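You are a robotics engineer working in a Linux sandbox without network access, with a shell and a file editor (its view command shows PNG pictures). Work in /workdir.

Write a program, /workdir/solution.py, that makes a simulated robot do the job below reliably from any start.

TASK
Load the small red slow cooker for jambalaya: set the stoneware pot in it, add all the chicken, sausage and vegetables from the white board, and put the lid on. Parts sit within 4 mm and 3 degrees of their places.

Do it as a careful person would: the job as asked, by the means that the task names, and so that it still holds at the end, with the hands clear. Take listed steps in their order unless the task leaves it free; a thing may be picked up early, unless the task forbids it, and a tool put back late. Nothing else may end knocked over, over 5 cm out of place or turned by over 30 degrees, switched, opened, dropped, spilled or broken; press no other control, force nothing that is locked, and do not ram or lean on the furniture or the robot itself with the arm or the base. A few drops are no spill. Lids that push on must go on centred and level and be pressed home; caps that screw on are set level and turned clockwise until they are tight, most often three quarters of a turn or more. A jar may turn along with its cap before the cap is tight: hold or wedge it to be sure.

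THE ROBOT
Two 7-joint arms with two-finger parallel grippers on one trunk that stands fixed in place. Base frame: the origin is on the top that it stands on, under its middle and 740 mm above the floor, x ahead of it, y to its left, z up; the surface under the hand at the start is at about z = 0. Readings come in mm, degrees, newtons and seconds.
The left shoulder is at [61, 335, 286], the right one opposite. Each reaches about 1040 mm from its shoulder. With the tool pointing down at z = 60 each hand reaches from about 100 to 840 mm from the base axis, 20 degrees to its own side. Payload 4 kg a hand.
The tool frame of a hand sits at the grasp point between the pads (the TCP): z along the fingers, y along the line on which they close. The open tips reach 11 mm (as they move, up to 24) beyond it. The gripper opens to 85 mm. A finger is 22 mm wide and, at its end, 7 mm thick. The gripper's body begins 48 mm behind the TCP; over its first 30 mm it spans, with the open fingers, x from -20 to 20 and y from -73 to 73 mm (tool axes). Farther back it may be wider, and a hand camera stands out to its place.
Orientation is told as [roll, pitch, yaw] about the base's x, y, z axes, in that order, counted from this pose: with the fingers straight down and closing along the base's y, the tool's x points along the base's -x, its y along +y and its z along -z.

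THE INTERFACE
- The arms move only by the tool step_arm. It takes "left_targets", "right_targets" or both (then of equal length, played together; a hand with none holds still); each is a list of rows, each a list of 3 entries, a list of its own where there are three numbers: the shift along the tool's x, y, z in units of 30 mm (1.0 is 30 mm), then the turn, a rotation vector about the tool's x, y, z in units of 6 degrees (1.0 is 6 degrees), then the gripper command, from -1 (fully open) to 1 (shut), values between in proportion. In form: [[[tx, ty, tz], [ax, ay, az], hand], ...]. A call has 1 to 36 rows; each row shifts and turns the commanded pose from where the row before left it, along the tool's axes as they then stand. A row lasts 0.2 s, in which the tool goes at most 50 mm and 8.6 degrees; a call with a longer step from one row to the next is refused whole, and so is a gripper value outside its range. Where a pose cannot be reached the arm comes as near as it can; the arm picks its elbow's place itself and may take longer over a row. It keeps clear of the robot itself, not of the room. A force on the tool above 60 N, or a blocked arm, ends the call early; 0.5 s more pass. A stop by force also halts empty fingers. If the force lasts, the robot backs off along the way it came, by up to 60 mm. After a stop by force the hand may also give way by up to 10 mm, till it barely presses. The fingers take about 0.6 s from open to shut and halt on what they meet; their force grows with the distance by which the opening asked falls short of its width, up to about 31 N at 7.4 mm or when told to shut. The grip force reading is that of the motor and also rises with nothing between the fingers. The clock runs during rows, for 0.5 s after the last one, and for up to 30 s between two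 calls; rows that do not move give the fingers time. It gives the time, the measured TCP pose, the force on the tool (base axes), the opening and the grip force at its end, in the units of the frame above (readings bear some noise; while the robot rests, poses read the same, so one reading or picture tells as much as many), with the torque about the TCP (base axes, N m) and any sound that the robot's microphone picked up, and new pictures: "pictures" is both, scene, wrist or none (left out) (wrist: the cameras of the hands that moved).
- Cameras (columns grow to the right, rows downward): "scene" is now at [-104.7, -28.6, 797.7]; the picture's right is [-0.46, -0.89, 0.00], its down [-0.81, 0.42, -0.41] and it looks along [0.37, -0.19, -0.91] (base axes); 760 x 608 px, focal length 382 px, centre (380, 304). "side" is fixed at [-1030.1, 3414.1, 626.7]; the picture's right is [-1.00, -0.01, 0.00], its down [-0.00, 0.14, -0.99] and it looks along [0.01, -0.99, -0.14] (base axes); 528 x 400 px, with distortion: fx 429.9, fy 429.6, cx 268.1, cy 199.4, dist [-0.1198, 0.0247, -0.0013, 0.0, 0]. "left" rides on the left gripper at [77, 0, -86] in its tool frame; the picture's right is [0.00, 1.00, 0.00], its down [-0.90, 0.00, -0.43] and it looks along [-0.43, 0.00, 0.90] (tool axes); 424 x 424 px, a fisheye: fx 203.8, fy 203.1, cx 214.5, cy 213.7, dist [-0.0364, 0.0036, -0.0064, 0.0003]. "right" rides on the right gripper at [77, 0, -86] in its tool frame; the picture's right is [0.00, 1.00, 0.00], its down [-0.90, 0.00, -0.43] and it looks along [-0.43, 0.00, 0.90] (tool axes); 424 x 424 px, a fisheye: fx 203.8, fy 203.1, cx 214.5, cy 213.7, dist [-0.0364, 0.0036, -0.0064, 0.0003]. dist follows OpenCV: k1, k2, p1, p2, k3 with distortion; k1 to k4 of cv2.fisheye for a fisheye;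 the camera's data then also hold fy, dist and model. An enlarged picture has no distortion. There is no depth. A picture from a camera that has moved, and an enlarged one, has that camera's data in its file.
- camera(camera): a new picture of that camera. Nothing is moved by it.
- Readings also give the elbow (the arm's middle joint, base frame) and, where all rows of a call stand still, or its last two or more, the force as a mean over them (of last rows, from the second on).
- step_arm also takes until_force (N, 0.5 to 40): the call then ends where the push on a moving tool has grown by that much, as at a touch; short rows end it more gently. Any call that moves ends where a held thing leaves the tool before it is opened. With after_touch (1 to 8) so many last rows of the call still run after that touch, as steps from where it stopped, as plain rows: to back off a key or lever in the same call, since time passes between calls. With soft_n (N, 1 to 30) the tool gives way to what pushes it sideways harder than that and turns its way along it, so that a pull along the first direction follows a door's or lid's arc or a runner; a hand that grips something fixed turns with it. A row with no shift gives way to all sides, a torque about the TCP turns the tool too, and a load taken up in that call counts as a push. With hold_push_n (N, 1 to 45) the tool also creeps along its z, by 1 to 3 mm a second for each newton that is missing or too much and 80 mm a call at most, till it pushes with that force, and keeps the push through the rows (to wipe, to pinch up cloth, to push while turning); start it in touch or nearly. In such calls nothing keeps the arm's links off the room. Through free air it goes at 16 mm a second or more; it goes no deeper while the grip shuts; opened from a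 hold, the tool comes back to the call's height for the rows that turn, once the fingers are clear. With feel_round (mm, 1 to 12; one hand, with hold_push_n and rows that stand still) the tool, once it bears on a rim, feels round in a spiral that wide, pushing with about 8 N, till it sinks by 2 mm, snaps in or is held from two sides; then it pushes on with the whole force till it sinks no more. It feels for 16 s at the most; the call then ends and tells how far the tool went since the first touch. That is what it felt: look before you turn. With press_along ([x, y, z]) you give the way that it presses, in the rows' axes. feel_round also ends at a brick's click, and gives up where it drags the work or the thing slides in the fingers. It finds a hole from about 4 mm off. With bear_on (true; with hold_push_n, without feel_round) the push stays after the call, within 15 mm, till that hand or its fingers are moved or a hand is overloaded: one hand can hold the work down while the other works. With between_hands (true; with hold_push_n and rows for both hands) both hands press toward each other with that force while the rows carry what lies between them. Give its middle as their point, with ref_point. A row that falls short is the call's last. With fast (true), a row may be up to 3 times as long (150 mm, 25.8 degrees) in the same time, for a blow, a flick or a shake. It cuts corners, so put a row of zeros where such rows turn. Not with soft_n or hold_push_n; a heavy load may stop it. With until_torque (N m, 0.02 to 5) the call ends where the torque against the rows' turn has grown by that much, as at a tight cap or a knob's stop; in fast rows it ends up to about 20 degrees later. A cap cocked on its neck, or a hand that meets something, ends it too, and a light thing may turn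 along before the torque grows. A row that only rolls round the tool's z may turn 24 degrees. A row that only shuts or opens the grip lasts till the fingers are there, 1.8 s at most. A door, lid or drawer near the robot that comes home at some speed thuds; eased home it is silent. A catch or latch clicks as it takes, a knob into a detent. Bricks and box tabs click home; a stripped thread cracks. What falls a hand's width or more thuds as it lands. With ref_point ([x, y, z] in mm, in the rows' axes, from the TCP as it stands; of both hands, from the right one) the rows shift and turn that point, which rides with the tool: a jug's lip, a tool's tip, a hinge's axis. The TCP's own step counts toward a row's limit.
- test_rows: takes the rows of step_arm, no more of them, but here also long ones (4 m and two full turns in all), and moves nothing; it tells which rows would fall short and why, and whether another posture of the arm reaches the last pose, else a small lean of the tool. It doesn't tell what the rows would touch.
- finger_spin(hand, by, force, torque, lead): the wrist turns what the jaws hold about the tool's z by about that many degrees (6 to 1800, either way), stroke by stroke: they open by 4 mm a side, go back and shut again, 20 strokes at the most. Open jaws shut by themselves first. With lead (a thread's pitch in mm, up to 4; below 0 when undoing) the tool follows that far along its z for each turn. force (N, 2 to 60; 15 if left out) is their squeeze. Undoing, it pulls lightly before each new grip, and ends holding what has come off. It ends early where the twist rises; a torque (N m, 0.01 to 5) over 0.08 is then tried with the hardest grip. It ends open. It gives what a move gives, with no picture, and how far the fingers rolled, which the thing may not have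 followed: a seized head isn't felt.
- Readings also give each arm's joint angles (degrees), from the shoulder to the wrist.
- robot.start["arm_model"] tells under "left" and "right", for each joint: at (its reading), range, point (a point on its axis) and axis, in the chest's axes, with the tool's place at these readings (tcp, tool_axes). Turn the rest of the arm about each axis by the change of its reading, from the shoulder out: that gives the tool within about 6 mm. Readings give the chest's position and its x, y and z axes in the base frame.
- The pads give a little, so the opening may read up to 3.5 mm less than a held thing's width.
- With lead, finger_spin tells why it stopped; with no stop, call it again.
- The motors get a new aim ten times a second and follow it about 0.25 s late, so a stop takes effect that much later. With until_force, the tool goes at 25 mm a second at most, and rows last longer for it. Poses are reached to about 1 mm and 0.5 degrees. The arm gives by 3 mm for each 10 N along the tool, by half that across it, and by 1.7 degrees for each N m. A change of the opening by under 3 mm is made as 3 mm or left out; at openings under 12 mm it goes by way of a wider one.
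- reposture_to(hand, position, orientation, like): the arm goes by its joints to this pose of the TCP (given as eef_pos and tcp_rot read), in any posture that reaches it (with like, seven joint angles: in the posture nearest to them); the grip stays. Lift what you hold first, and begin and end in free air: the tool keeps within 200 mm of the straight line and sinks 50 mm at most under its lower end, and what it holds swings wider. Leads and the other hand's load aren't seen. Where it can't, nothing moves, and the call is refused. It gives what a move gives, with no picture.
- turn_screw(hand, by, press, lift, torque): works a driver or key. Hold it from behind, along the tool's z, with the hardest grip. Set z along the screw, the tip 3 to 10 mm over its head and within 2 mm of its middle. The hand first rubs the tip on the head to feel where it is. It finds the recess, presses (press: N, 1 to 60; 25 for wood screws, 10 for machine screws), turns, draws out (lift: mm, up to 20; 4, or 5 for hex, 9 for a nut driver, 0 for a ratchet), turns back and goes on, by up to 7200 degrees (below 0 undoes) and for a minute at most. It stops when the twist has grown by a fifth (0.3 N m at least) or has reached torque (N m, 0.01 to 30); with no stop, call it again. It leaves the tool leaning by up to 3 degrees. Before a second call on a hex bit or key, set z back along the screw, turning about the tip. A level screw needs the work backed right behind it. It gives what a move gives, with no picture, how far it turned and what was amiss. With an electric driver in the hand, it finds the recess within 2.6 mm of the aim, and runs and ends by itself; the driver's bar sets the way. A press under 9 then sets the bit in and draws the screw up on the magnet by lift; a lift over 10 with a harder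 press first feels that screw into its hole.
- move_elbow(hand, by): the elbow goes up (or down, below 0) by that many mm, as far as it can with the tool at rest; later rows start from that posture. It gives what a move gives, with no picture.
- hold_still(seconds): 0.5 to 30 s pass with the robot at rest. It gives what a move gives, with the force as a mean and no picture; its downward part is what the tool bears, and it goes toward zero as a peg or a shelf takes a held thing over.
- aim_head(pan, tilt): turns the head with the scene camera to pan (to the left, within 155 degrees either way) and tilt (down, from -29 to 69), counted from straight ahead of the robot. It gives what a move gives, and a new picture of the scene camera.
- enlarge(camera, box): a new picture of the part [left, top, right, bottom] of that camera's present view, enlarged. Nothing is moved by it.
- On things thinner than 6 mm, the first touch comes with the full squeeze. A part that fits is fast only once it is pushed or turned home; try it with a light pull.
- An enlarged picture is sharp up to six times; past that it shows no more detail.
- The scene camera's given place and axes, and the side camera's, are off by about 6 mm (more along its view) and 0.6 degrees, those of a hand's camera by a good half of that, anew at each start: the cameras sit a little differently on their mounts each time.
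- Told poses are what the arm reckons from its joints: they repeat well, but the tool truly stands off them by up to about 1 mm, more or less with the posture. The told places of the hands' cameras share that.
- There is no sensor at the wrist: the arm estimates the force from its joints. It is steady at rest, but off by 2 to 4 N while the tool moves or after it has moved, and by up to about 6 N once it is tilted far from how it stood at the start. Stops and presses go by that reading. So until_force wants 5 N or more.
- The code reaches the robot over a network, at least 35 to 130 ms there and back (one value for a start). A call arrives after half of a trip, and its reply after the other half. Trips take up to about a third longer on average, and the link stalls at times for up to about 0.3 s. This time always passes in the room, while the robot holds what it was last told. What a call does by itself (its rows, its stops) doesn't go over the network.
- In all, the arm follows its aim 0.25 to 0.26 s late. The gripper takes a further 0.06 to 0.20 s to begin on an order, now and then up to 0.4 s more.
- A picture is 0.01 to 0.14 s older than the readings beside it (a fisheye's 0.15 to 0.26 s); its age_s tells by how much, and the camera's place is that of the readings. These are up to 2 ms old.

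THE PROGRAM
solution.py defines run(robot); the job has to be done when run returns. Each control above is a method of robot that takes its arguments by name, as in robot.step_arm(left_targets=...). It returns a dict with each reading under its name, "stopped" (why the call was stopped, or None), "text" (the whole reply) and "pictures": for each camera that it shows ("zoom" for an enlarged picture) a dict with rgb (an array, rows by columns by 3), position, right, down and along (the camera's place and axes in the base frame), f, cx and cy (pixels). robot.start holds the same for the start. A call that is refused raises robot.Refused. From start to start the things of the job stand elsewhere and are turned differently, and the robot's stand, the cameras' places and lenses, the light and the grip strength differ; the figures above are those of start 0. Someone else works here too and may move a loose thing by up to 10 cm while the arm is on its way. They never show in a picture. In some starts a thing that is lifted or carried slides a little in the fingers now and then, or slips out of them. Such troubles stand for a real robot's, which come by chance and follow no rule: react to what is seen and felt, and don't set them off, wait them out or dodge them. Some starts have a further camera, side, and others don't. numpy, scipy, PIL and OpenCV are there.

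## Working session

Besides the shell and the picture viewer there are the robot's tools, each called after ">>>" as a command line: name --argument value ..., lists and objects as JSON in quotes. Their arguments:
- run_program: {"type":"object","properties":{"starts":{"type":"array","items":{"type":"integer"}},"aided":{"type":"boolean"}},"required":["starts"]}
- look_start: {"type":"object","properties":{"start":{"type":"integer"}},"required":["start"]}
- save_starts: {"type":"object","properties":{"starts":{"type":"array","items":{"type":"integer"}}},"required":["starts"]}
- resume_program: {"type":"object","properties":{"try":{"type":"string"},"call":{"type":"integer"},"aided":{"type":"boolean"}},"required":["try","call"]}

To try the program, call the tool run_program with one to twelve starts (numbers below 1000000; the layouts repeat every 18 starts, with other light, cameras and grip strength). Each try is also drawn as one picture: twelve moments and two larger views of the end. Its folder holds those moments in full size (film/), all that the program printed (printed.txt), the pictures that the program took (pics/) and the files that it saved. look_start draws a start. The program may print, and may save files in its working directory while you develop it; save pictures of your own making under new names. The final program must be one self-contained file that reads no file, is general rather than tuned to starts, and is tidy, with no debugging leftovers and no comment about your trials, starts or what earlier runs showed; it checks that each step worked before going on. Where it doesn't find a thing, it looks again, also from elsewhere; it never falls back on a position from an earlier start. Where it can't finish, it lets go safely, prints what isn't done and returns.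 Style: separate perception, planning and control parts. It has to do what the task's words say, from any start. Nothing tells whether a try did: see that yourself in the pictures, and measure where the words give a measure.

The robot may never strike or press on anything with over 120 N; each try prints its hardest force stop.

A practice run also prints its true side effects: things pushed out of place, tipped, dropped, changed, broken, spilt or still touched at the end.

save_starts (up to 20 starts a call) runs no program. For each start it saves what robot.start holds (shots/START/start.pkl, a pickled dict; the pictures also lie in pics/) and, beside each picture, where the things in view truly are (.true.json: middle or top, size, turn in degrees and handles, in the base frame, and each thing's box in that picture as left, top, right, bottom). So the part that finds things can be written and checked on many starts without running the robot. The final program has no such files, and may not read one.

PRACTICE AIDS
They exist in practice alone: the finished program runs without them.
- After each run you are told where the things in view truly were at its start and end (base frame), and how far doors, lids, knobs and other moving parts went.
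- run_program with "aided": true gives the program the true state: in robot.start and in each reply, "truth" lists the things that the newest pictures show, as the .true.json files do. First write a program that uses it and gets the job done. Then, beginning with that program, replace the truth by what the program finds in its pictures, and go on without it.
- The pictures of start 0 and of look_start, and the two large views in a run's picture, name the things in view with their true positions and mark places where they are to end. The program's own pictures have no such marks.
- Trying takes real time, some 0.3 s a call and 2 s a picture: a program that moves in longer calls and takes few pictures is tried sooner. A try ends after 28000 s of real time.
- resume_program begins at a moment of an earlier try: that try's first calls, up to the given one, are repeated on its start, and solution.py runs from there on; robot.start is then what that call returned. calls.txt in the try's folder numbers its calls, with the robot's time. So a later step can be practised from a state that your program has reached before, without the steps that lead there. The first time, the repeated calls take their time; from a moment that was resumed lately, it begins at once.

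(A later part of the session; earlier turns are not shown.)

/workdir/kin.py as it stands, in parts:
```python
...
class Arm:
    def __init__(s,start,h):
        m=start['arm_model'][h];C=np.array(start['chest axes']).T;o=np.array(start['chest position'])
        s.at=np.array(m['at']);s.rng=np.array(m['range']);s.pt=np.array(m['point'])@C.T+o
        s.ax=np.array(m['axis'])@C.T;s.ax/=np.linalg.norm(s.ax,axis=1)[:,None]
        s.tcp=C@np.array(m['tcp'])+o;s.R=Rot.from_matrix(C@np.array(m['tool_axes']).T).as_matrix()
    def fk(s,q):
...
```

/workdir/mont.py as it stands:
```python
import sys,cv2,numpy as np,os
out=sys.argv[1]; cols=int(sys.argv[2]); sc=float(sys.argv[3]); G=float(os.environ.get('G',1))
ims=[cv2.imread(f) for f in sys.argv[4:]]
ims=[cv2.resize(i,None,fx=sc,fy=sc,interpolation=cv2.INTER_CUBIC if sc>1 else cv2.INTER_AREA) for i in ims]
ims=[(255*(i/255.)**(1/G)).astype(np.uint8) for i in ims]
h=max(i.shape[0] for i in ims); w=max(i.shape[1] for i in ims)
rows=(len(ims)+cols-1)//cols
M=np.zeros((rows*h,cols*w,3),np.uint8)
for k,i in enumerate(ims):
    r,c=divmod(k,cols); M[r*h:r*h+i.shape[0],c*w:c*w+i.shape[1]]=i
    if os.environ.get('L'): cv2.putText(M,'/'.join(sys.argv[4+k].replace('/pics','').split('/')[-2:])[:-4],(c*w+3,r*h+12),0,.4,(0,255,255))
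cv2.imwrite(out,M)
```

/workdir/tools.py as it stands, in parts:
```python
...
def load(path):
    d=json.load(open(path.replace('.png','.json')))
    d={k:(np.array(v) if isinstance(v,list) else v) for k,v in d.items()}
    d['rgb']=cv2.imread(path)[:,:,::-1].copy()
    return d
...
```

```bash
mkdir -p /workdir/src; cd /workdir; cat > src/0_head.py <<'E'
"""Loads the small slow cooker: pot in, food in (in the recipe's order), lid on.

Lengths are millimetres and angles degrees, in the robot's base frame.
The file has four parts: perception, planning, control, and the job itself.
"""
import itertools
from dataclasses import dataclass, field

import cv2
import numpy as np
from scipy import ndimage, optimize
from scipy.spatial.transform import Rotation

# Shapes of the things.
COOKER_R, COOKER_WELL_R, COOKER_TOP = 112.0, 96.0, 118.0
COOKER_HANDLE_R, COOKER_HANDLE_Z = 134.0, 80.0
POT_R, POT_RECESS_R, POT_INNER_R, POT_BODY_R = 108.0, 99.0, 84.5, 90.5
POT_TOP, POT_LEDGE, POT_FLANGE, POT_FLOOR = 96.0, 88.0, 82.0, 6.0
POT_LUG_R, POT_TAPER = 127.0, 0.095
POT_SEAT = COOKER_TOP - POT_FLANGE
LID_R, LID_TOP, KNOB_R = 96.0, 51.0, 12.0
LEAFLET_TOP, LEAFLET_DEPTH = 265.0, 140.0

# The robot.
SIDES = ("left", "right")
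TOOL_DOWN = np.diag([-1.0, 1.0, -1.0])
CAMERA_AT = np.array([77.0, 0.0, -86.0])
FULL_OPENING = 85.0
UP = np.array([0.0, 0.0, 1.0])


class Failure(Exception):
    """A step could not be done."""


def unit(vector):
    vector = np.asarray(vector, float)
    return vector / np.linalg.norm(vector, axis=-1, keepdims=True)


def heading(angle):
    """Level unit vector(s) at an angle from the x axis."""
    a = np.radians(angle)
    return np.stack([np.cos(a), np.sin(a), np.zeros_like(a)], -1)


def bearing(vector):
    return np.degrees(np.arctan2(vector[1], vector[0]))


def wrap(angle, period=360.0):
    return (angle + period / 2) % period - period / 2


def turn(axis, angle):
    return Rotation.from_rotvec(unit(axis) * angle, degrees=True).as_matrix()


def at_height(place, z):
    return np.array([place[0], place[1], z], float)


def level_distance(a, b):
    return float(np.hypot(a[0] - b[0], a[1] - b[1]))


@dataclass
class Pose:
    p: np.ndarray
    R: np.ndarray

    def shifted(self, by):
        return Pose(self.p + by, self.R)

    def turned(self, about, rotation):
        return Pose(about + rotation @ (self.p - about), rotation @ self.R)

    def gap(self, other):
        """Distance and angle to another pose."""
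        angle = Rotation.from_matrix(other.R @ self.R.T).magnitude()
        return np.linalg.norm(other.p - self.p), np.degrees(angle)

    def toward(self, other, share):
        spin = Rotation.from_matrix(other.R @ self.R.T).as_rotvec()
        return Pose(self.p + share * (other.p - self.p),
                    Rotation.from_rotvec(share * spin).as_matrix() @ self.R)


E
cat > src/2_plan.py <<'E'
# ---------------------------------------------------------------------------
# Planning
# ---------------------------------------------------------------------------

def tip_reach(opening):
    """How far the finger tips stand beyond the TCP."""
    return 24.0 - 57.0 + np.sqrt(57.0 ** 2 - (opening / 2 - 6.2) ** 2)


def hand_balls(opening):
    """Balls (x, y, z, radius) in the tool frame: the fingers, and the rest of the hand."""
    half, tip = opening / 2, tip_reach(opening)
    fingers = [(x, s * (half + out), tip - back, r)
               for s in (-1, 1) for x in (-6.5, 6.5)
               for out, back, r in ((3.5, 4.5, 4.5), (4, 14, 5), (5, 25, 6), (7, 36, 7.5))]
    body = [(0, s * y, z, r) for s in (-1, 1)
            for y, z, r in ((half + 13, tip - 50, 15), (38 + 0.42 * half, -58, 18), (42, -82, 21))]
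    body += [(0, 0, -72, 26), (0, 0, -102, 38), (0, 0, -135, 42), (78, 0, -97, 21), (52, 0, -103, 13)]
    body += [(58, y, -150, 22) for y in (-28, 0, 28)]
    return np.array(fingers, float), np.array(body, float)


def spin_z(angles):
    c, s, o = np.cos(angles), np.sin(angles), np.zeros_like(angles)
    return np.stack([c, -s, o, s, c, o, o, o, o + 1], -1).reshape(-1, 3, 3)


def spin_y(angles):
    c, s, o = np.cos(angles), np.sin(angles), np.zeros_like(angles)
    return np.stack([c, o, s, o, o + 1, o, -s, o, c], -1).reshape(-1, 3, 3)


class Kinematics:
    """One arm's geometry. All methods work on many postures at once."""

    # Inside these joint ranges the arm follows rows with the least joint motion.
    LOW = np.array([-150.0, -105, -150, 14, -150, -106, -150])
    HIGH = np.array([150.0, 105, 150, 139, 150, 106, 150])
    LINK_R = 46.0

    def __init__(self, start, side):
        model = start["arm_model"][side]
        chest, origin = np.array(start["chest axes"]).T, np.array(start["chest position"])
        self.at = np.array(model["at"])
        self.points = np.array(model["point"]) @ chest.T + origin
        self.axes = unit(np.array(model["axis"]) @ chest.T)
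        self.tcp = chest @ np.array(model["tcp"]) + origin
        self.tool = Rotation.from_matrix(chest @ np.array(model["tool_axes"]).T).as_matrix()
        self.skew = np.array([np.cross(np.eye(3), a) for a in self.axes])
        tcp, tool, points, axes = (v[0] for v in self.forward(np.zeros((1, 7))))
        self.shoulder = at_height(points[0], points[1, 2])
        self.upper, self.fore = points[3, 2] - points[1, 2], points[5, 2] - points[3, 2]
        self.hand = tcp[2] - points[5, 2]
        across = unit(axes[1] * [1, 1, 0])
        self.frame = np.stack([np.cross(across, UP), across, UP], 1)
        self.signs = np.sign([a @ (across if i % 2 else UP) for i, a in enumerate(axes)])
        self.tool_at_zero = self.frame.T @ tool

    def forward(self, q):
        """TCP, tool axes, and a point and the axis of each joint."""
        angle = np.radians(q - self.at)[:, :, None, None]
        spins = np.eye(3) + np.sin(angle) * self.skew + (1 - np.cos(angle)) * (self.skew @ self.skew)
        R, t = np.tile(np.eye(3), (len(q), 1, 1)), np.zeros((len(q), 3))
        points, axes = [], []
        for i in range(7):
            points.append(R @ self.points[i] + t)
            axes.append(R @ self.axes[i])
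            R = R @ spins[:, i]
            t = points[-1] - R @ self.points[i]
        return R @ self.tcp + t, R @ self.tool, np.stack(points, 1), np.stack(axes, 1)

    def pose(self, q):
        p, R, _, _ = self.forward(q[None])
        return Pose(p[0], R[0])

    def settle(self, q, p, R, rounds):
        """Least joint motion from q to the poses; also tells which were reached."""
        for _ in range(rounds + 1):
            now, axes_now, points, axes = self.forward(q)
            error = np.concatenate([(p - now) / 1000, np.cross(axes_now, R, axis=1).sum(2) / 2], 1)
            J = np.concatenate([np.cross(axes, now[:, None] - points) / 1000, axes], 2)
            gain = np.linalg.solve(J.transpose(0, 2, 1) @ J + 1e-5 * np.eye(6), error[..., None])
            q = q + np.clip(np.degrees(J @ gain)[..., 0], -20, 20)
        return q, np.abs(error).max(1) < 2e-3

    def within(self, q):
        return np.all((q >= self.LOW) & (q <= self.HIGH), -1)

    def postures(self, poses, rolls=(-50, -25, 0, 25, 50)):
        """Elbow-up postures for the poses, and for each the index of its pose."""
        index = np.repeat(np.arange(len(poses)), len(rolls))
        p, R = np.array([a.p for a in poses])[index], np.array([a.R for a in poses])[index]
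        wrist = (p - self.hand * R[:, :, 2] - self.shoulder) @ self.frame
        bend = ((wrist ** 2).sum(1) - self.upper ** 2 - self.fore ** 2) / (2 * self.upper * self.fore)
        t4 = np.arccos(np.clip(bend, -1, 1)) * self.signs[3]
        t3 = np.radians(np.tile(rolls, len(poses)).astype(float))
        lower = np.stack([np.sin(t4) * np.cos(t3), np.sin(t4) * np.sin(t3), np.cos(t4)], 1) * self.fore
        out = np.hypot(wrist[:, 0], wrist[:, 1]) * self.signs[3]
        skew = np.arcsin(np.clip(lower[:, 1] / out, -1, 1))
        t1 = np.arctan2(wrist[:, 1] / out, wrist[:, 0] / out) - skew
        t2 = np.arctan2(out * np.cos(skew), wrist[:, 2]) - np.arctan2(lower[:, 0], lower[:, 2] + self.upper)
        forearm = self.frame @ spin_z(t1) @ spin_y(t2) @ spin_z(t3) @ spin_y(t4)
        W = forearm.transpose(0, 2, 1) @ R @ self.tool_at_zero.T
        s = self.signs[5]
        t6 = s * np.arccos(np.clip(W[:, 2, 2], -1, 1))
        t5, t7 = np.arctan2(s * W[:, 1, 2], s * W[:, 0, 2]), np.arctan2(s * W[:, 2, 1], -s * W[:, 2, 0])
        q = wrap(np.degrees(np.stack([t1, t2, t3, t4, t5, t6, t7], 1)) * self.signs)
        q, reached = self.settle(q, p, R, 3)
        good = reached & self.within(q)
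        return q[good], index[good]

    def balls(self, q, opening):
        """Balls of the fingers, of the rest of the hand, and of the arm's links."""
        p, R, points, _ = self.forward(q)
        parts = []
        for local in hand_balls(opening):
            centres = p[:, None] + local[:, :3] @ R.transpose(0, 2, 1)
            parts.append(np.concatenate([centres, np.broadcast_to(local[:, 3:], (len(q), len(local), 1))], 2))
        chain = (points[:, 1], points[:, 3], points[:, 5], p - 175 * R[:, :, 2])
        links = [a + (b - a) * s for a, b, n in zip(chain, chain[1:], (8, 7, 3)) for s in np.arange(1, n + 1) / n]
        radii = np.full((len(q), len(links), 1), self.LINK_R)
        radii[:, (6, 7, 8, 14)] += 12
        return parts + [np.concatenate([np.stack(links, 1), radii], 2)]

    def column(self):
        """Balls of the fixed part, from the table to the shoulder."""
        return np.array([(*self.shoulder[:2], z, 50.0) for z in np.linspace(20, self.shoulder[2], 7)])


def ring_distance(points, centre, inner, outer, top):
    """Distance of points to an upright tube that stands on the table."""
    r = np.hypot(points[..., 0] - centre[0], points[..., 1] - centre[1])
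    side = np.maximum(r - outer, inner - r) if inner else r - outer
    above = points[..., 2] - top
    return np.hypot(np.maximum(side, 0), np.maximum(above, 0)) + np.minimum(np.maximum(side, above), 0)


def ball_distance(points, balls):
    flat = points.reshape(-1, 3)
    squares = (flat ** 2).sum(1)[:, None] - 2 * flat @ balls[:, :3].T + (balls[:, :3] ** 2).sum(1)
    return (np.sqrt(np.maximum(squares, 0)) - balls[:, 3]).min(1).reshape(points.shape[:-1])


MAST = np.array([(0, 0, 15, 54), (0, 0, 55, 48)]
                + [(x, y, 108, 24) for x in range(-100, 70, 20) for y in (-9, 9)]
                + [(-0.2 * z + 20, 0, z, 32) for z in range(130, 700, 35)] + [(-105, 0, 780, 90)], float)


@dataclass
class Obstacles:
    """What the arms must keep off, as simple solids."""
    back_wall: float
    side_wall: float
    leaflets: list = field(default_factory=list)
    tubes: list = field(default_factory=list)
    balls: list = field(default_factory=list)

    def distance(self, points):
        x, y, z = np.moveaxis(points, -1, 0)
        nearest = np.minimum(self.back_wall - x, y - self.side_wall)
        slant = np.hypot(LEAFLET_TOP, LEAFLET_DEPTH)
        for a, b in self.leaflets:
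            along = unit(b - a)
            s = (x - a[0]) * along[0] + (y - a[1]) * along[1]
            behind = (x - a[0]) * along[1] - (y - a[1]) * along[0]
            face = np.maximum((z * LEAFLET_DEPTH - behind * LEAFLET_TOP) / slant, z - LEAFLET_TOP)
            beside = np.maximum(-s, s - np.linalg.norm(b - a))
            nearest = np.minimum(nearest, np.maximum(face, beside))
        for tube in self.tubes:
            nearest = np.minimum(nearest, ring_distance(points, *tube))
        return np.minimum(nearest, ball_distance(points, np.vstack([MAST, *self.balls])))


class Planner:
    """Finds postures and paths for one arm among obstacles."""

    # Room that the links want more than the hand does.
    LINK_MARGIN = 12.0

    def __init__(self, kinematics, obstacles, opening):
        self.kin, self.obstacles, self.opening = kinematics, obstacles, opening

    def room(self, q, fingers=True):
        """Least free space around the arm in each posture."""
        tips, hand, links = self.kin.balls(q, self.opening)
        body = np.concatenate([hand, links + [0, 0, 0, self.LINK_MARGIN]], 1)
        free = np.minimum(self.obstacles.distance(body[..., :3]), body[..., 2] - 20) - body[..., 3]
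        outer = np.concatenate([hand, links[:, -4:]], 1)
        own = ball_distance(outer[..., :3], self.kin.column()) - outer[..., 3] - self.LINK_MARGIN
        folded = np.linalg.norm(hand[:, :, None, :3] - links[:, None, :5, :3], axis=3).min(2) - hand[..., 3]
        least = np.min([free.min(1), own.min(1), folded.min(1) - self.kin.LINK_R - self.LINK_MARGIN], 0)
        if fingers:
            least = np.minimum(least, (self.obstacles.distance(tips[..., :3]) - tips[..., 3]).min(1))
        return least

    def follow(self, q, routes, fingers=True):
        """Foresees how postures follow straight rows through their routes of poses.

        Returns the last postures and the least room on the way (-inf where out of reach).
        """
        least = self.room(q, fingers)
        p, R, _, _ = self.kin.forward(q)
        for poses in zip(*routes):
            shift = np.array([a.p for a in poses]) - p
            spin = Rotation.from_matrix(np.array([a.R for a in poses]) @ R.transpose(0, 2, 1)).as_rotvec()
            steps = int(np.ceil(max(np.linalg.norm(shift, axis=1).max() / 25,
                                    np.linalg.norm(spin, axis=1).max() / 0.12, 1)))
            part = Rotation.from_rotvec(spin / steps).as_matrix()
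            for _ in range(steps):
                p, R = p + shift / steps, part @ R
                before = q
                q, reached = self.kin.settle(q, p, R, 2)
                sound = reached & self.kin.within(q) & (np.abs(q - before).max(1) < 25)
                least = np.where(sound, np.minimum(least, self.room(q, fingers)), -np.inf)
        return q, least

    def sweep_room(self, a, b, lowest):
        """Least room on the straight joint path from a to b; the TCP has to stay above lowest."""
        q = np.linspace(a, b, int(np.abs(b - a).max() / 2.5) + 2)
        if self.kin.forward(q)[0][:, 2].min() < lowest:
            return -np.inf
        return self.room(q).min()

    def path(self, start, goal, wanted=20.0):
        """Postures that lead from start to goal by straight joint paths, or None."""
        ends = np.array([start, goal])
        needed = min(wanted, self.room(ends).min() - 3)
        lowest = min(self.kin.forward(ends)[0][:, 2].min() - 15, 120)

        def clear(a, b):
            return self.sweep_room(a, b, lowest) >= needed

        if clear(start, goal):
            return [goal]
        random = np.random.default_rng(0)
        for spread in (12, 25, 45):
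            share = random.uniform(0, 1, (400, 1))
            vias = start + share * (goal - start) + random.normal(0, spread, (400, 7))
            vias = np.clip(vias, self.kin.LOW, self.kin.HIGH)
            vias = vias[(self.room(vias) > needed + 10) & (self.kin.forward(vias)[0][:, 2] > lowest + 30)]
            vias = vias[np.argsort(np.linalg.norm(vias - start, axis=1) + np.linalg.norm(vias - goal, axis=1))][:60]
            firsts, lasts = [], []
            for via in vias:
                first, last = clear(start, via), clear(via, goal)
                if first and last:
                    return [via, goal]
                firsts += [via] * first
                lasts += [via] * last
            for a, b in itertools.product(firsts[:8], lasts[:8]):
                if clear(a, b):
                    return [a, b, goal]
        return None


def rim_grip(centre, azimuth, lean, flip):
    """Tool pose that pinches the pot's rim with the outer finger tip under the flange, on the wall."""
    out, s, c = heading(azimuth), np.sin(np.radians(lean)), np.cos(np.radians(lean))
    along, across = -s * out - c * UP, c * out - s * UP
    flange = (POT_R - 0.6) * out + (POT_FLANGE + 0.6) * UP
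    inner = max((POT_INNER_R * out + POT_LEDGE * UP, POT_RECESS_R * out + POT_TOP * UP), key=lambda v: -v @ across)
    width = (flange - inner) @ across
    depth = (POT_R - 0.6 - POT_BODY_R) / (s - POT_TAPER * c)
    tcp = flange + (depth - tip_reach(width)) * along - width / 2 * across
    y = across * flip
    return Pose(centre + tcp, np.stack([np.cross(y, along), y, along], 1)), width


E
cat > src/3_control.py <<'E'
# ---------------------------------------------------------------------------
# Control
# ---------------------------------------------------------------------------

class Link:
    """Calls the robot and keeps its latest readings."""

    def __init__(self, robot):
        self.robot, self.latest = robot, robot.start

    def call(self, control, **arguments):
        reply = getattr(self.robot, control)(**arguments)
        if "left_eef_pos" in reply:
            self.latest = reply
        return reply


class Arm:
    """Moves one arm and its gripper, and keeps track of the commanded pose."""

    MAX_ROWS = 36

    def __init__(self, link, side):
        self.link, self.side = link, side
        self.kin = Kinematics(link.robot.start, side)
        self.aim, self.opening = self.pose, FULL_OPENING

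    def reading(self, name):
        return np.array(self.link.latest[f"{self.side}_{name}"], float)

    @property
    def pose(self):
        R = Rotation.from_euler("xyz", self.reading("tcp_rot"), degrees=True).as_matrix()
        return Pose(self.reading("eef_pos"), R @ TOOL_DOWN)

    @property
    def q(self):
        return self.reading("joint angles")

    @property
    def width(self):
        return float(self.reading("gripper_width"))

    def row(self, start, end, opening):
        spin = Rotation.from_matrix(start.R.T @ end.R).as_rotvec(degrees=True)
        return [(start.R.T @ (end.p - start.p) / 30).tolist(), (spin / 6).tolist(),
                float(np.clip(1 - 2 * opening / FULL_OPENING, -1, 1))]

    def play(self, poses, openings, **options):
        """One row per pose. Returns why the arm stopped early, or None."""
        for first in range(0, len(poses), self.MAX_ROWS):
            part = slice(first, first + self.MAX_ROWS)
            rows = [self.row(*step) for step in zip([self.aim] + poses[part], poses[part], openings[part])]
            reply = self.link.call("step_arm", **{f"{self.side}_targets": rows}, **options)
            self.opening = openings[part][-1]
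            trouble = reply["stopped"] or ("out of reach" if "out of reach" in reply["text"] else None)
            self.aim = self.pose if trouble else poses[part][-1]
            if trouble:
                return trouble
        return None

    def move(self, *route, speed=150.0, spin=30.0, opening=None, rest=0, **options):
        """Straight rows through the route's poses, eased in and out (mm and degrees a second)."""
        poses, last = [], self.aim
        for goal in route:
            distance, angle = last.gap(goal)
            count = int(np.ceil(5 * max(distance / speed, angle / spin, 0.01)))
            steps = np.ones(count) if count < 2 else np.r_[0.5, np.ones(count - 1), 0.5]
            poses += [last.toward(goal, share) for share in np.cumsum(steps) / steps.sum()]
            last = goal
        poses += [last] * rest
        return self.play(poses, [self.opening if opening is None else opening] * len(poses), **options)

    def grip(self, opening, rest=2):
        self.play([self.aim] * rest, [opening] * rest)
        return self.width

    def force(self):
        """Mean force on the tool at rest."""
        self.link.call("hold_still", seconds=0.5)
        return self.reading("force")

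    def travel(self, path):
        """Goes by the joints through the postures. Returns why the arm stopped early, or None."""
        for goal in path:
            start = self.q
            legs = int(np.ceil(np.abs(goal - start).max() / 45 + 1e-6))
            for q in np.linspace(start, goal, legs + 1)[1:]:
                pose = self.kin.pose(q)
                angles = Rotation.from_matrix(pose.R @ TOOL_DOWN).as_euler("xyz", degrees=True)
                try:
                    reply = self.link.call("reposture_to", hand=self.side, position=pose.p.tolist(),
                                           orientation=angles.tolist(), like=q.tolist())
                except self.link.robot.Refused as refusal:
                    return str(refusal)
                self.aim = self.pose if reply["stopped"] else pose
                if reply["stopped"]:
                    return reply["stopped"]
        return None


E
cat > dbg.py <<'E'
np.set_printoptions(precision=1,suppress=True,linewidth=200)
STD=('time_s','left_','right_','chest','head pan','stops so')
def extra(r): return ' | '.join(l for l in r['text'].split('\n') if not l.startswith(STD) and 'joints allow' not in l)
def show(a,tag=''):
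    r=a.link.latest;h=a.side
    print(tag,h[0],r['time_s'],r[h+'_eef_pos'],r[h+'_tcp_rot'],'aimerr',np.round(a.aim.gap(a.pose),2),'F',r[h+'_force'],'M',r[h+'_moment'],'w',r[h+'_gripper_width'],r[h+'_grasp_force'],'q',r[h+'_joint angles'],extra(r))
def truth(r,name):
    t=r['truth'];t=t['things'] if isinstance(t,dict) else t
    return [a for a in t if name in a['name']]
def snap(link,h,P,half):
    if h=='scene': c=link.robot.start['pictures']['scene']
    else:
        p=np.array(link.latest[h+'_eef_pos']);R=Rotation.from_euler('xyz',link.latest[h+'_tcp_rot'],degrees=True).as_matrix()@TOOL_DOWN
        c=dict(position=p+R@[77,0,-86.],right=R@[0,1,0.],down=R@[-.903,0,-.43],along=R@[-.43,0,.903],cx=214,cy=214,f=204,model='fisheye',rgb=np.zeros((424,424)))
    d=np.array(P,float)-c['position'];x,y,z=d@c['right'],d@c['down'],d@c['along'];r=np.hypot(x,y)+1e-9;t=np.arctan2(r,z)
    if c.get('model')=='fisheye': u,v=c['cx']+c['f']*t*(1-.036*t*t)*x/r,c['cy']+c['f']*t*(1-.036*t*t)*y/r
    else: u,v=c['cx']+c['f']*x/z,c['cy']+c['f']*y/z
    H,W=c['rgb'].shape[:2];u=np.clip(u,half,W-half);v=np.clip(v,half,H-half)
    return link.robot.enlarge(camera=h,box=[int(u-half),int(v-half),int(u+half),int(v+half)])
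def down(yaw): return turn(UP,yaw)@TOOL_DOWN
E
cat src/0_head.py src/2_plan.py src/3_control.py dbg.py > core.py; cat > t2.py <<'E'
from core import *
import pickle,time
for s in range(18):
    S=pickle.load(open(f'shots/{s}/start.pkl','rb'))
    print(s,S['left_joint angles'],S['right_joint angles'],S['left_elbow'],S['right_elbow'],S['pictures']['left']['f'],S['pictures']['right']['f'],S['pictures']['right']['cx'],S['pictures']['right']['rgb'].shape, 'chest axes' in S)
S=pickle.load(open('shots/5/start.pkl','rb'))
for h in SIDES:
    k=Kinematics(S,h);print(k.shoulder,k.upper,k.fore,k.hand,k.signs,k.frame.round(2).tolist())
    for yaw in (0,90,180,-90):
        q,i=k.postures([Pose(np.array([400,k.shoulder[1],200.]),down(yaw))]);print(yaw,q)
E
python3 t2.py
```

```text
0 [10.7, 4.2, -23.2, 88.3, 1.6, 87.9, 146.0] [-25.5, 30.1, -63.5, 80.4, 26.8, 85.5, 143.3] [88.0, 330.9, 705.9] [242.1, -427.0, 652.9] 203.8 203.8 214.5 (424, 424, 3) True
1 [128.4, -35.2, 74.7, 98.5, 33.9, 91.6, 124.2] [-9.9, 18.8, -45.7, 90.2, 13.7, 76.8, 142.7] [215.0, 509.9, 633.0] [188.0, -359.9, 686.1] 203.8 203.8 214.5 (424, 424, 3) True
2 [46.7, 37.6, 4.1, 38.2, -2.6, 104.3, 135.9] [-29.2, -1.6, 0.2, 95.0, 0.0, 86.8, -150.6] [239.8, 145.8, 619.1] [46.9, -329.0, 706.1] 203.8 203.8 214.5 (424, 424, 3) True
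3 [24.1, 10.7, -16.4, 87.6, 3.0, 82.2, 139.3] [23.4, 29.8, 60.7, 81.4, -25.9, 83.5, -143.1] [132.1, 303.9, 699.9] [260.0, -253.0, 648.1] 203.8 203.8 214.5 (424, 424, 3) True
4 [21.8, 23.9, -20.2, 64.4, 8.1, 92.9, 140.0] [25.6, 28.5, 63.5, 79.7, -25.3, 87.0, -143.6] [219.1, 273.0, 670.9] [248.9, -249.1, 652.9] 203.8 203.8 214.5 (424, 424, 3) True
5 [43.3, 33.2, 2.7, 46.1, -1.6, 100.8, 138.7] [110.2, -29.9, 64.5, 96.0, 27.0, 97.0, 134.7] [232.0, 175.9, 638.0] [138.9, -519.0, 653.0] 203.8 203.8 214.5 (424, 424, 3) True
6 [15.7, 22.5, -23.3, 79.4, 8.8, 79.9, 140.9] [-47.8, 22.2, -88.5, 88.4, 22.2, 90.8, 139.8] [214.1, 292.8, 676.0] [154.1, -451.0, 678.0] 203.8 203.8 214.5 (424, 424, 3) True
7 [-33.5, 25.4, -73.8, 99.2, 25.2, 74.8, 134.3] [-18.6, 31.1, -55.2, 83.1, 25.6, 79.0, 142.4] [199.9, 434.9, 669.1] [258.9, -405.1, 649.2] 203.8 203.8 214.5 (424, 424, 3) True
8 [28.3, 41.6, -16.3, 45.9, 10.7, 93.7, 140.0] [-0.3, 8.0, 33.7, 88.7, -4.4, 84.8, -145.7] [307.0, 203.0, 602.1] [122.1, -337.1, 702.2] 203.8 203.8 214.5 (424, 424, 3) True
9 [15.1, 35.8, -28.4, 56.5, 16.1, 91.1, 141.2] [-48.3, 39.7, -90.1, 94.5, 39.8, 86.7, 135.3] [296.8, 272.2, 628.9] [227.0, -534.9, 614.2] 203.8 203.8 214.5 (424, 424, 3) True
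10 [20.6, 10.6, -20.4, 86.4, 3.7, 83.7, 138.8] [-40.0, 33.9, -81.7, 84.2, 33.5, 90.2, 140.0] [132.1, 308.9, 699.7] [229.1, -484.9, 638.9] 203.8 203.8 214.5 (424, 424, 3) True
11 [38.9, 27.3, 2.0, 57.8, -0.9, 94.9, 142.8] [28.5, 20.6, 62.5, 96.5, -19.0, 74.5, -142.2] [213.8, 212.9, 659.8] [198.7, -265.1, 678.0] 203.8 203.8 214.5 (424, 424, 3) True
12 [1.8, 15.1, -29.2, 85.5, 7.4, 81.4, 148.7] [0.5, 20.2, -38.1, 83.4, 12.4, 80.7, 141.2] [166.1, 332.9, 693.0] [202.1, -336.1, 682.1] 203.8 203.8 214.5 (424, 424, 3) True
13 [42.5, 32.2, 2.4, 47.8, -1.3, 100.0, 139.2] [15.4, 14.0, 43.6, 97.8, -10.1, 72.2, -149.5] [229.1, 183.1, 642.1] [164.1, -309.1, 693.1] 203.8 203.8 214.5 (424, 424, 3) True
14 [19.1, 22.2, -20.2, 72.4, 7.5, 86.6, 141.7] [119.7, -28.1, 74.2, 96.4, 27.5, 91.9, 133.2] [209.9, 283.8, 675.9] [164.0, -493.0, 660.2] 203.8 203.8 214.5 (424, 424, 3) True
15 [-17.4, 27.0, -49.1, 82.2, 20.4, 79.8, 147.8] [-8.0, 17.9, -44.7, 83.6, 12.5, 83.5, 143.3] [235.9, 393.1, 662.9] [183.0, -354.1, 688.1] 203.8 203.8 214.5 (424, 424, 3) True
16 [-6.4, 2.9, 15.7, 98.0, -0.8, 79.2, -157.9] [40.3, 20.2, -6.3, 85.6, 2.1, 74.3, 133.3] [81.9, 337.9, 705.9] [174.1, -241.0, 680.8] 203.8 203.8 214.5 (424, 424, 3) True
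17 [39.3, 45.3, 3.6, 39.9, -2.6, 94.8, 142.9] [-15.8, 12.5, 24.7, 87.7, -5.2, 80.9, -139.2] [295.0, 144.1, 581.1] [149.0, -360.9, 695.9] 203.8 203.8 214.5 (424, 424, 3) True
[ 60.1 329.9 285.8] 420.7722478190487 314.3318842350743 309.5012744848077 [-1.  1.  1.  1.  1.  1.  1.] [[1.0, 0.0, 0.0], [-0.0, 1.0, 0.0], [0.0, 0.0, 1.0]]
0 []
90 [[-39.3  18.5 -49.2 113.4  17.   55.4  71.7]
 [-20.8  13.8 -24.8 114.    7.1  53.7  82.4]
 [ -0.2  12.    0.1 114.6  -0.   53.3  90.2]
 [ 20.8  12.3  25.1 115.3  -6.5  53.7  97.7]
 [ 40.8  15.2  50.7 115.9 -14.4  55.1 107.2]]
180 [[-39.3  18.5 -49.2 113.4  17.   55.4 -18.3]
 [-20.8  13.8 -24.8 114.    7.1  53.7  -7.6]
 [ -0.2  12.    0.1 114.6  -0.   53.3   0.2]
 [ 20.8  12.3  25.1 115.3  -6.4  53.7   7.7]
 [ 40.8  15.2  50.7 115.9 -14.4  55.1  17.1]]
-90 [[ -39.3   18.5  -49.2  113.4   17.    55.4 -108.3]
 [ -20.8   13.8  -24.8  114.     7.1   53.7  -97.6]
 [  -0.2   12.     0.1  114.6   -0.    53.3  -89.8]
 [  20.8   12.3   25.1  115.3   -6.5   53.7  -82.3]
 [  40.8   15.2   50.7  115.9  -14.4   55.1  -72.8]]
[  60.1 -330.1  285.8] 420.8139413468445 314.33024932560704 309.50003839453973 [ 1.  1. -1.  1. -1.  1. -1.] [[1.0, -0.0, 0.0], [0.0, 1.0, 0.0], [-0.0, 0.0, 1.0]]
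0 []
90 [[  40.8   15.2   50.7  115.9  -14.4   55.1  -72.8]
 [  20.8   12.3   25.1  115.3   -6.5   53.7  -82.3]
 [  -0.2   12.     0.1  114.7   -0.    53.3  -89.7]
 [ -20.8   13.8  -24.8  114.     7.1   53.7  -97.6]
 [ -39.3   18.5  -49.2  113.4   17.    55.4 -108.2]]
180 [[ 40.8  15.3  50.7 115.9 -14.4  55.1  17.2]
 [ 20.8  12.3  25.1 115.3  -6.5  53.7   7.7]
 [ -0.2  12.    0.1 114.6  -0.   53.3   0.3]
 [-20.8  13.8 -24.8 114.    7.1  53.7  -7.6]
 [-39.3  18.5 -49.2 113.4  17.   55.4 -18.3]]
-90 [[ 40.8  15.3  50.7 115.9 -14.4  55.1 107.2]
 [ 20.8  12.3  25.1 115.3  -6.5  53.7  97.7]
 [ -0.2  12.    0.1 114.6  -0.   53.3  90.2]
 [-20.8  13.8 -24.8 114.    7.1  53.7  82.4]
 [-39.3  18.5 -49.2 113.4  17.   55.4  71.7]]
```

```bash
cd /workdir; cat > exp.py <<'E'
import time
def goto(arm,other,obst,pose=None,q=None):
    ob=Obstacles(obst.back_wall,obst.side_wall,obst.leaflets,obst.tubes,[other.kin.column(),arm.kin.column()[:1]*[1,1,1,0]]+[b[0] for b in other.kin.balls(other.q[None],other.opening)])
    pl=Planner(arm.kin,ob,arm.opening)
    if q is None:
        qs,_=arm.kin.postures([pose]);rm=pl.room(qs)
        q=qs[np.argmax(np.minimum(rm,40)-.05*np.abs(qs-arm.q).max(1)-.2*np.abs(qs[:,2]))]
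    path=pl.path(arm.q,q);t=arm.link.latest['time_s'];d=np.abs(q-arm.q).max()
    print('path',len(path),'travel',arm.travel(path),'dq',d,'dt',arm.link.latest['time_s']-t,'qerr',arm.q-q);show(arm,'goto')
def run(robot):
    link=Link(robot);L,R=Arm(link,'left'),Arm(link,'right')
    c=np.array([315,-614,0.]);yaw=31;k=np.array([362,-290,0.]);kyaw=90
    leaf=[(np.array([546,-686.]),np.array([546,-266.])),(np.array([546,-25.]),np.array([546,395.]))]
    ob=Obstacles(745,-748,leaf,[(k,0,COOKER_R+5,COOKER_TOP),(k,0,COOKER_HANDLE_R,COOKER_HANDLE_Z)])
    goto(L,R,ob,Pose(np.array([330,250,330.]),down(180)))
    lean=40;t0=time.time()
    routes=[];meta=[]
    for rel in list(range(28,153,8))+list(range(208,333,8)):
        for flip in(-1,1):
            g,w=rim_grip(c,yaw+rel,lean,flip)
            for dy in (wrap(kyaw-yaw,180),wrap(kyaw-yaw,180)-180*np.sign(wrap(kyaw-yaw,180))):
                put=rim_grip(k+UP*(POT_SEAT+25),yaw+rel+dy,lean,flip)[0]
                up=g.shifted(UP*150);ov=put.shifted(UP*90)
                mid=rim_grip((c+k)/2+UP*150,yaw+rel+dy/2,lean,flip)[0]
                routes.append([g.shifted(-70*g.R[:,2]),g,up,mid,ov,put]);meta.append((rel,flip,dy,w))
    pl=Planner(R.kin,ob,45)
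    qs,ix=R.kin.postures([r[0] for r in routes])
    qe,room=pl.follow(qs,[routes[i][1:] for i in ix],fingers=False)
    print('plan',time.time()-t0,len(qs))
    for j in np.argsort(-room)[:10]: print(meta[ix[j]],room[j].round(),qs[j],qe[j])
    j=np.argmax(room);rt=routes[ix[j]];rel,flip,dy,w=meta[ix[j]]
    R.grip(50)
    goto(R,L,ob,q=qs[j])
    snap(link,'right',c+96*UP,130)
    R.move(rt[1],speed=60);show(R,'at')
    R.grip(0,4);show(R,'shut');print(R.force())
    r=snap(link,'right',rt[1].p,50);print(truth(r,'pot'))
    for dz in(8,25):
        R.move(rt[1].shifted(UP*dz),speed=20,rest=2);show(R,'lift')
        r=snap(link,'right',rt[1].p+UP*dz,50);print(truth(r,'pot'))
    for i in range(2):
        link.call('hold_still',seconds=4);show(R,'hold')
        r=link.call('camera',camera='right');print(truth(r,'pot'))
    R.move(rt[2],speed=60);show(R,'up')
    r=snap(link,'scene',c+200*UP,80);print(truth(r,'pot'))
    R.move(rt[3],rt[4],speed=80,spin=15,rest=2);show(R,'over')
    r=link.call('camera',camera='right');print(truth(r,'pot'))
    r=snap(link,'scene',k+170*UP,80)
    r=snap(link,'scene',R.pose.p,40)
E
cat core.py exp.py > solution.py
```

```text
(no output)
```

>>> run_program --starts '[5]' --aided true

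```text
start 5: the program ran to its end; ended at 55 s after 30 calls; force stops 0; side effects: jam pot is still touched; picture: runs/006_start5/film.png
truly, at the start (base frame, mm): small red slow cooker middle [354.0, -290.0, 59.0], turned -90.0 degrees; black stoneware pot middle [315.0, -614.0, 48.0], turned 31.0 degrees; chicken piece middle [57.0, 84.0, 12.0], turned -43.0 degrees; chicken piece middle [391.0, -87.0, 20.0], turned 104.0 degrees; tomato chunk middle [126.0, -92.0, 10.0], turned -82.0 degrees; tomato chunk middle [221.0, 86.0, 18.0], turned 12.0 degrees; celery piece middle [351.0, 103.0, 17.0], turned -122.0 degrees; celery piece middle [471.0, 21.0, 9.0], turned -62.0 degrees; bell pepper piece middle [233.0, 154.0, 14.0], turned -68.0 degrees; onion wedge middle [282.0, -71.0, 18.0], turned 55.0 degrees; sausage piece middle [114.0, -192.0, 12.0], turned 169.0 degrees; sausage piece middle [444.0, 96.0, 12.0], turned 12.0 degrees; sausage piece middle [52.0, -83.0, 12.0], turned -147.0 degrees; small glass lid middle [548.0, -142.0, 26.0], turned -95.0 degrees; small cooker dial middle [226.0, -289.0, 49.0], turned to 0.0 degrees (shut 0.0, open 180.0); white cutting board middle [306.0, -2.0, 4.0], turned -90.0 degrees
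truly, at the end (base frame, mm): small red slow cooker middle [354.0, -290.0, 59.0], turned -90.0 degrees; black stoneware pot middle [365.0, -292.0, 201.0], turned 88.0 degrees; chicken piece middle [57.0, 84.0, 12.0], turned -43.0 degrees; chicken piece middle [391.0, -87.0, 20.0], turned 104.0 degrees; tomato chunk middle [126.0, -92.0, 10.0], turned -82.0 degrees; tomato chunk middle [221.0, 86.0, 18.0], turned 12.0 degrees; celery piece middle [351.0, 103.0, 17.0], turned -122.0 degrees; celery piece middle [471.0, 21.0, 9.0], turned -62.0 degrees; bell pepper piece middle [233.0, 154.0, 14.0], turned -68.0 degrees; onion wedge middle [282.0, -71.0, 18.0], turned 55.0 degrees; sausage piece middle [114.0, -192.0, 12.0], turned 169.0 degrees; sausage piece middle [444.0, 96.0, 12.0], turned 12.0 degrees; sausage piece middle [52.0, -83.0, 12.0], turned -147.0 degrees; small glass lid middle [548.0, -142.0, 26.0], turned -95.0 degrees; small cooker dial middle [226.0, -289.0, 49.0], turned to 0.0 degrees (shut 0.0, open 180.0); cooked shrimp middle [372.0, 286.0, 16.0], turned 6.0 degrees
truly, parts that move: small cooker dial turns from 0 (shut) to 180 (open) degrees: 0 at the start, 0 to 0 on the way, 0 at the end
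'centre': [314.0, -616.0, 49.0], 'size': [254.0, 216.0, 96.0], 'yaw': 30.0, 'tilt': 0, 'foot_top_z': [0.0, 98.0], 'handles': [[212.0, -674.0, 90.0], [416.0, -557.0, 92.0]]}]
lift r 34.5 [218.9, -613.2, 92.7] [-39.5, 0.1, 88.8] aimerr [1.  0.6] F [0.2, -0.5, -10.2] M [0.0, 0.55, 0.23] w 19.5 33.6 q [-132.3, 43.9, -48.3, 136.3, -34.1, 14.9, 35.2] 
[{'name': 'black stoneware pot', 'centre': [314.0, -616.0, 57.0], 'size': [254.0, 216.0, 96.0], 'yaw': 30.0, 'tilt': 1, 'foot_top_z': [6.0, 107.0], 'handles': [[211.0, -675.0, 97.0], [416.0, -558.0, 101.0]]}]
lift r 36.8 [219.3, -611.9, 109.5] [-39.7, -0.1, 88.8] aimerr [0.6 0.4] F [-0.9, -1.5, -9.8] M [0.05, 0.63, 0.39] w 19.5 33.9 q [-133.2, 40.4, -49.0, 135.8, -34.4, 18.7, 33.6] 
[{'name': 'black stoneware pot', 'centre': [315.0, -616.0, 74.0], 'size': [254.0, 216.0, 96.0], 'yaw': 29.0, 'tilt': 1, 'foot_top_z': [23.0, 125.0], 'handles': [[211.0, -674.0, 114.0], [417.0, -558.0, 119.0]]}]
hold r 41.4 [219.3, -612.0, 109.4] [-39.7, -0.1, 88.8] aimerr [0.6 0.4] F [-0.8, -1.5, -9.8] M [0.04, 0.63, 0.39] w 19.5 33.6 q [-133.2, 40.4, -49.0, 135.8, -34.4, 18.7, 33.6] 
[{'name': 'black stoneware pot', 'centre': [315.0, -616.0, 74.0], 'size': [254.0, 216.0, 96.0], 'yaw': 29.0, 'tilt': 1, 'foot_top_z': [23.0, 125.0], 'handles': [[211.0, -674.0, 114.0], [417.0, -558.0, 119.0]]}]
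hold r 46.1 [219.3, -612.0, 109.4] [-39.7, -0.1, 88.8] aimerr [0.6 0.4] F [-0.8, -1.5, -9.8] M [0.05, 0.63, 0.39] w 19.5 34.0 q [-133.2, 40.4, -49.0, 135.8, -34.4, 18.7, 33.6] 
[{'name': 'black stoneware pot', 'centre': [315.0, -616.0, 74.0], 'size': [254.0, 216.0, 96.0], 'yaw': 29.0, 'tilt': 1, 'foot_top_z': [23.0, 125.0], 'handles': [[211.0, -674.0, 114.0], [417.0, -559.0, 119.0]]}]
up r 49.2 [218.9, -612.2, 235.2] [-39.7, 0.0, 88.8] aimerr [0.6 0.4] F [-1.0, -1.7, -10.2] M [0.06, 0.35, 0.3] w 19.5 34.1 q [-144.1, 16.1, -54.9, 126.4, -36.0, 49.6, 24.2] 
[{'name': 'black stoneware pot', 'centre': [315.0, -617.0, 200.0], 'size': [254.0, 216.0, 96.0], 'yaw': 29.0, 'tilt': 1, 'foot_top_z': [149.0, 250.0], 'handles': [[211.0, -675.0, 240.0], [417.0, -559.0, 244.0]]}]
over r 54.8 [311.9, -371.4, 235.7] [-40.0, 0.0, 147.9] aimerr [0.7 0.1] F [-1.4, -0.2, -10.5] M [-0.76, 0.03, 0.01] w 19.5 34.2 q [-113.6, 17.2, -69.3, 130.1, -28.1, 56.1, 30.2] 
[{'name': 'black stoneware pot', 'centre': [365.0, -292.0, 201.0], 'size': [254.0, 216.0, 96.0], 'yaw': 88.0, 'tilt': 1, 'foot_top_z': [149.0, 252.0], 'handles': [[361.0, -410.0, 241.0], [368.0, -175.0, 246.0]]}]
```

```bash
cd /workdir; P=runs/006_start5; head -20 $P/printed.txt | cut -c1-260; ls $P/pics/*.png | tail -n +5 | xargs -n1 basename | tr '\n' ' '; G=1.7 python3 mont.py v/a.png 3 0.9 $(ls $P/pics/*.png | tail -n +5 | sed -n '1,2p;4p;7,12p')
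```

```text
path 1 travel None dq 154.94490267045563 dt 10.9 qerr [ 4.5 -0.2  4.2  0.2  0.3 -0.1 -0.5]
goto l 10.9 [329.9, 250.3, 329.8] [0.0, 0.1, -179.9] aimerr [0.4 0.1] F [-0.4, 0.5, 1.2] M [0.14, -0.09, -0.04] w 85.1 0.2 q [20.9, -3.7, 4.3, 105.9, 0.3, 77.7, -16.7] 
plan 0.24613547325134277 170
(148, 1, 59.0, np.float64(21.01347083973192)) 21.0 [-142.8   34.6  -48.7  132.7  -28.2   31.7   32.6] [-98.1  34.8 -58.5 138.2 -19.5  31.7  28.1]
(148, -1, 59.0, np.float64(21.01347083973192)) 21.0 [-126.2   27.3  -24.7  133.3  -45.8   40.8 -127.7] [ -89.5   28.3  -44.6  138.5  -33.2   36.4 -135.7]
(148, 1, 59.0, np.float64(21.01347083973192)) 21.0 [-126.2   27.3  -24.7  133.3  -45.8   40.8   52.3] [-89.5  28.4 -44.6 138.4 -33.2  36.4  44.3]
(148, -1, 59.0, np.float64(21.01347083973192)) 21.0 [-107.1   24.6    0.1  134.   -54.2   49.6 -117.3] [ -75.    23.2  -24.7  138.9  -43.4   43.1 -122.9]
(148, 1, 59.0, np.float64(21.01347083973192)) 21.0 [-107.1   24.7    0.1  133.9  -54.2   49.6   62.7] [-75.   23.2 -24.7 138.9 -43.4  43.1  57.1]
(28, -1, 59.0, np.float64(21.01347083973191)) 21.0 [ 33.8  44.   50.8 109.5   6.   54.  -23.1] [ 91.1  31.6  40.9 125.5  21.5  49.1 -40.4]
(28, -1, 59.0, np.float64(21.01347083973191)) 21.0 [ 18.   36.9  25.2 109.   24.3  58.3 -42.8] [ 62.3  27.2   1.5 124.4  38.1  59.1 -61.9]
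(28, 1, 59.0, np.float64(21.01347083973191)) 21.0 [ 18.1  36.9  25.2 109.   24.3  58.3 137.2] [ 62.4  27.2   1.5 124.4  38.1  59.1 118.1]
(28, -1, 59.0, np.float64(21.01347083973191)) 21.0 [-30.6  46.7 -49.4 107.   57.1  88.1 -78. ] [ 19.9  44.7 -61.7 123.   56.4  88.2 -89.8]
(28, 1, 59.0, np.float64(21.01347083973191)) 21.0 [-30.5  46.7 -49.4 107.1  57.1  88.  102. ] [ 19.9  44.7 -61.7 123.   56.4  88.2  90.2]
path 1 travel None dq 253.03156817075939 dt 15.8 qerr [ 0.9 -0.7  1.6  0.1 -1.6  0.4  2.1]
goto r 28.1 [173.9, -611.2, 138.0] [-39.9, 0.2, 89.2] aimerr [0.8 0.3] F [0.2, -0.5, -0.5] M [-0.06, -0.26, 0.35] w 49.9 0.1 q [-141.9, 33.9, -47.1, 132.8, -29.8, 32.1, 34.7] 
at r 30.1 [220.3, -612.0, 84.4] [-40.0, 0.1, 88.9] aimerr [1.1 0.1] F [0.0, -0.5, -1.2] M [-0.05, -0.2, 0.48] w 49.9 0.1 q [-132.4, 46.5, -48.5, 136.6, -34.0, 12.7, 36.3] 
shut r 31.7 [219.3, -611.7, 85.1] [-38.9, 0.3, 89.0] aimerr [0.7 1.1] F [0.4, 0.8, 1.2] M [0.03, 0.4, 0.52] w 19.5 33.6 q [-131.4, 45.1, -48.0, 136.7, -34.1, 12.8, 35.6] 
[0.4 0.7 1.5]
[{'name': 'black stoneware pot', 'centre': [314.0, -616.0, 49.0], 'size': [254.0, 216.0, 96.0], 'yaw': 30.0, 'tilt': 0, 'foot_top_z': [0.0, 98.0], 'handles': [[212.0, -674.0, 90.0], [416.0, -557.0, 92.0]]}]
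lift r 34.5 [218.9, -613.2, 92.7] [-39.5, 0.1, 88.8] aimerr [1.  0.6] F [0.2, -0.5, -10.2] M [0.0, 0.55, 0.23] w 19.5 33.6 q [-132.3, 43.9, -48.3, 136.3, -34.1, 14.9, 35.2] 
017_zoom.png 021_zoom.png 024_zoom.png 026_zoom.png 029_right.png 031_right.png 034_zoom.png 037_right.png 038_zoom.png 039_zoom.png 
```

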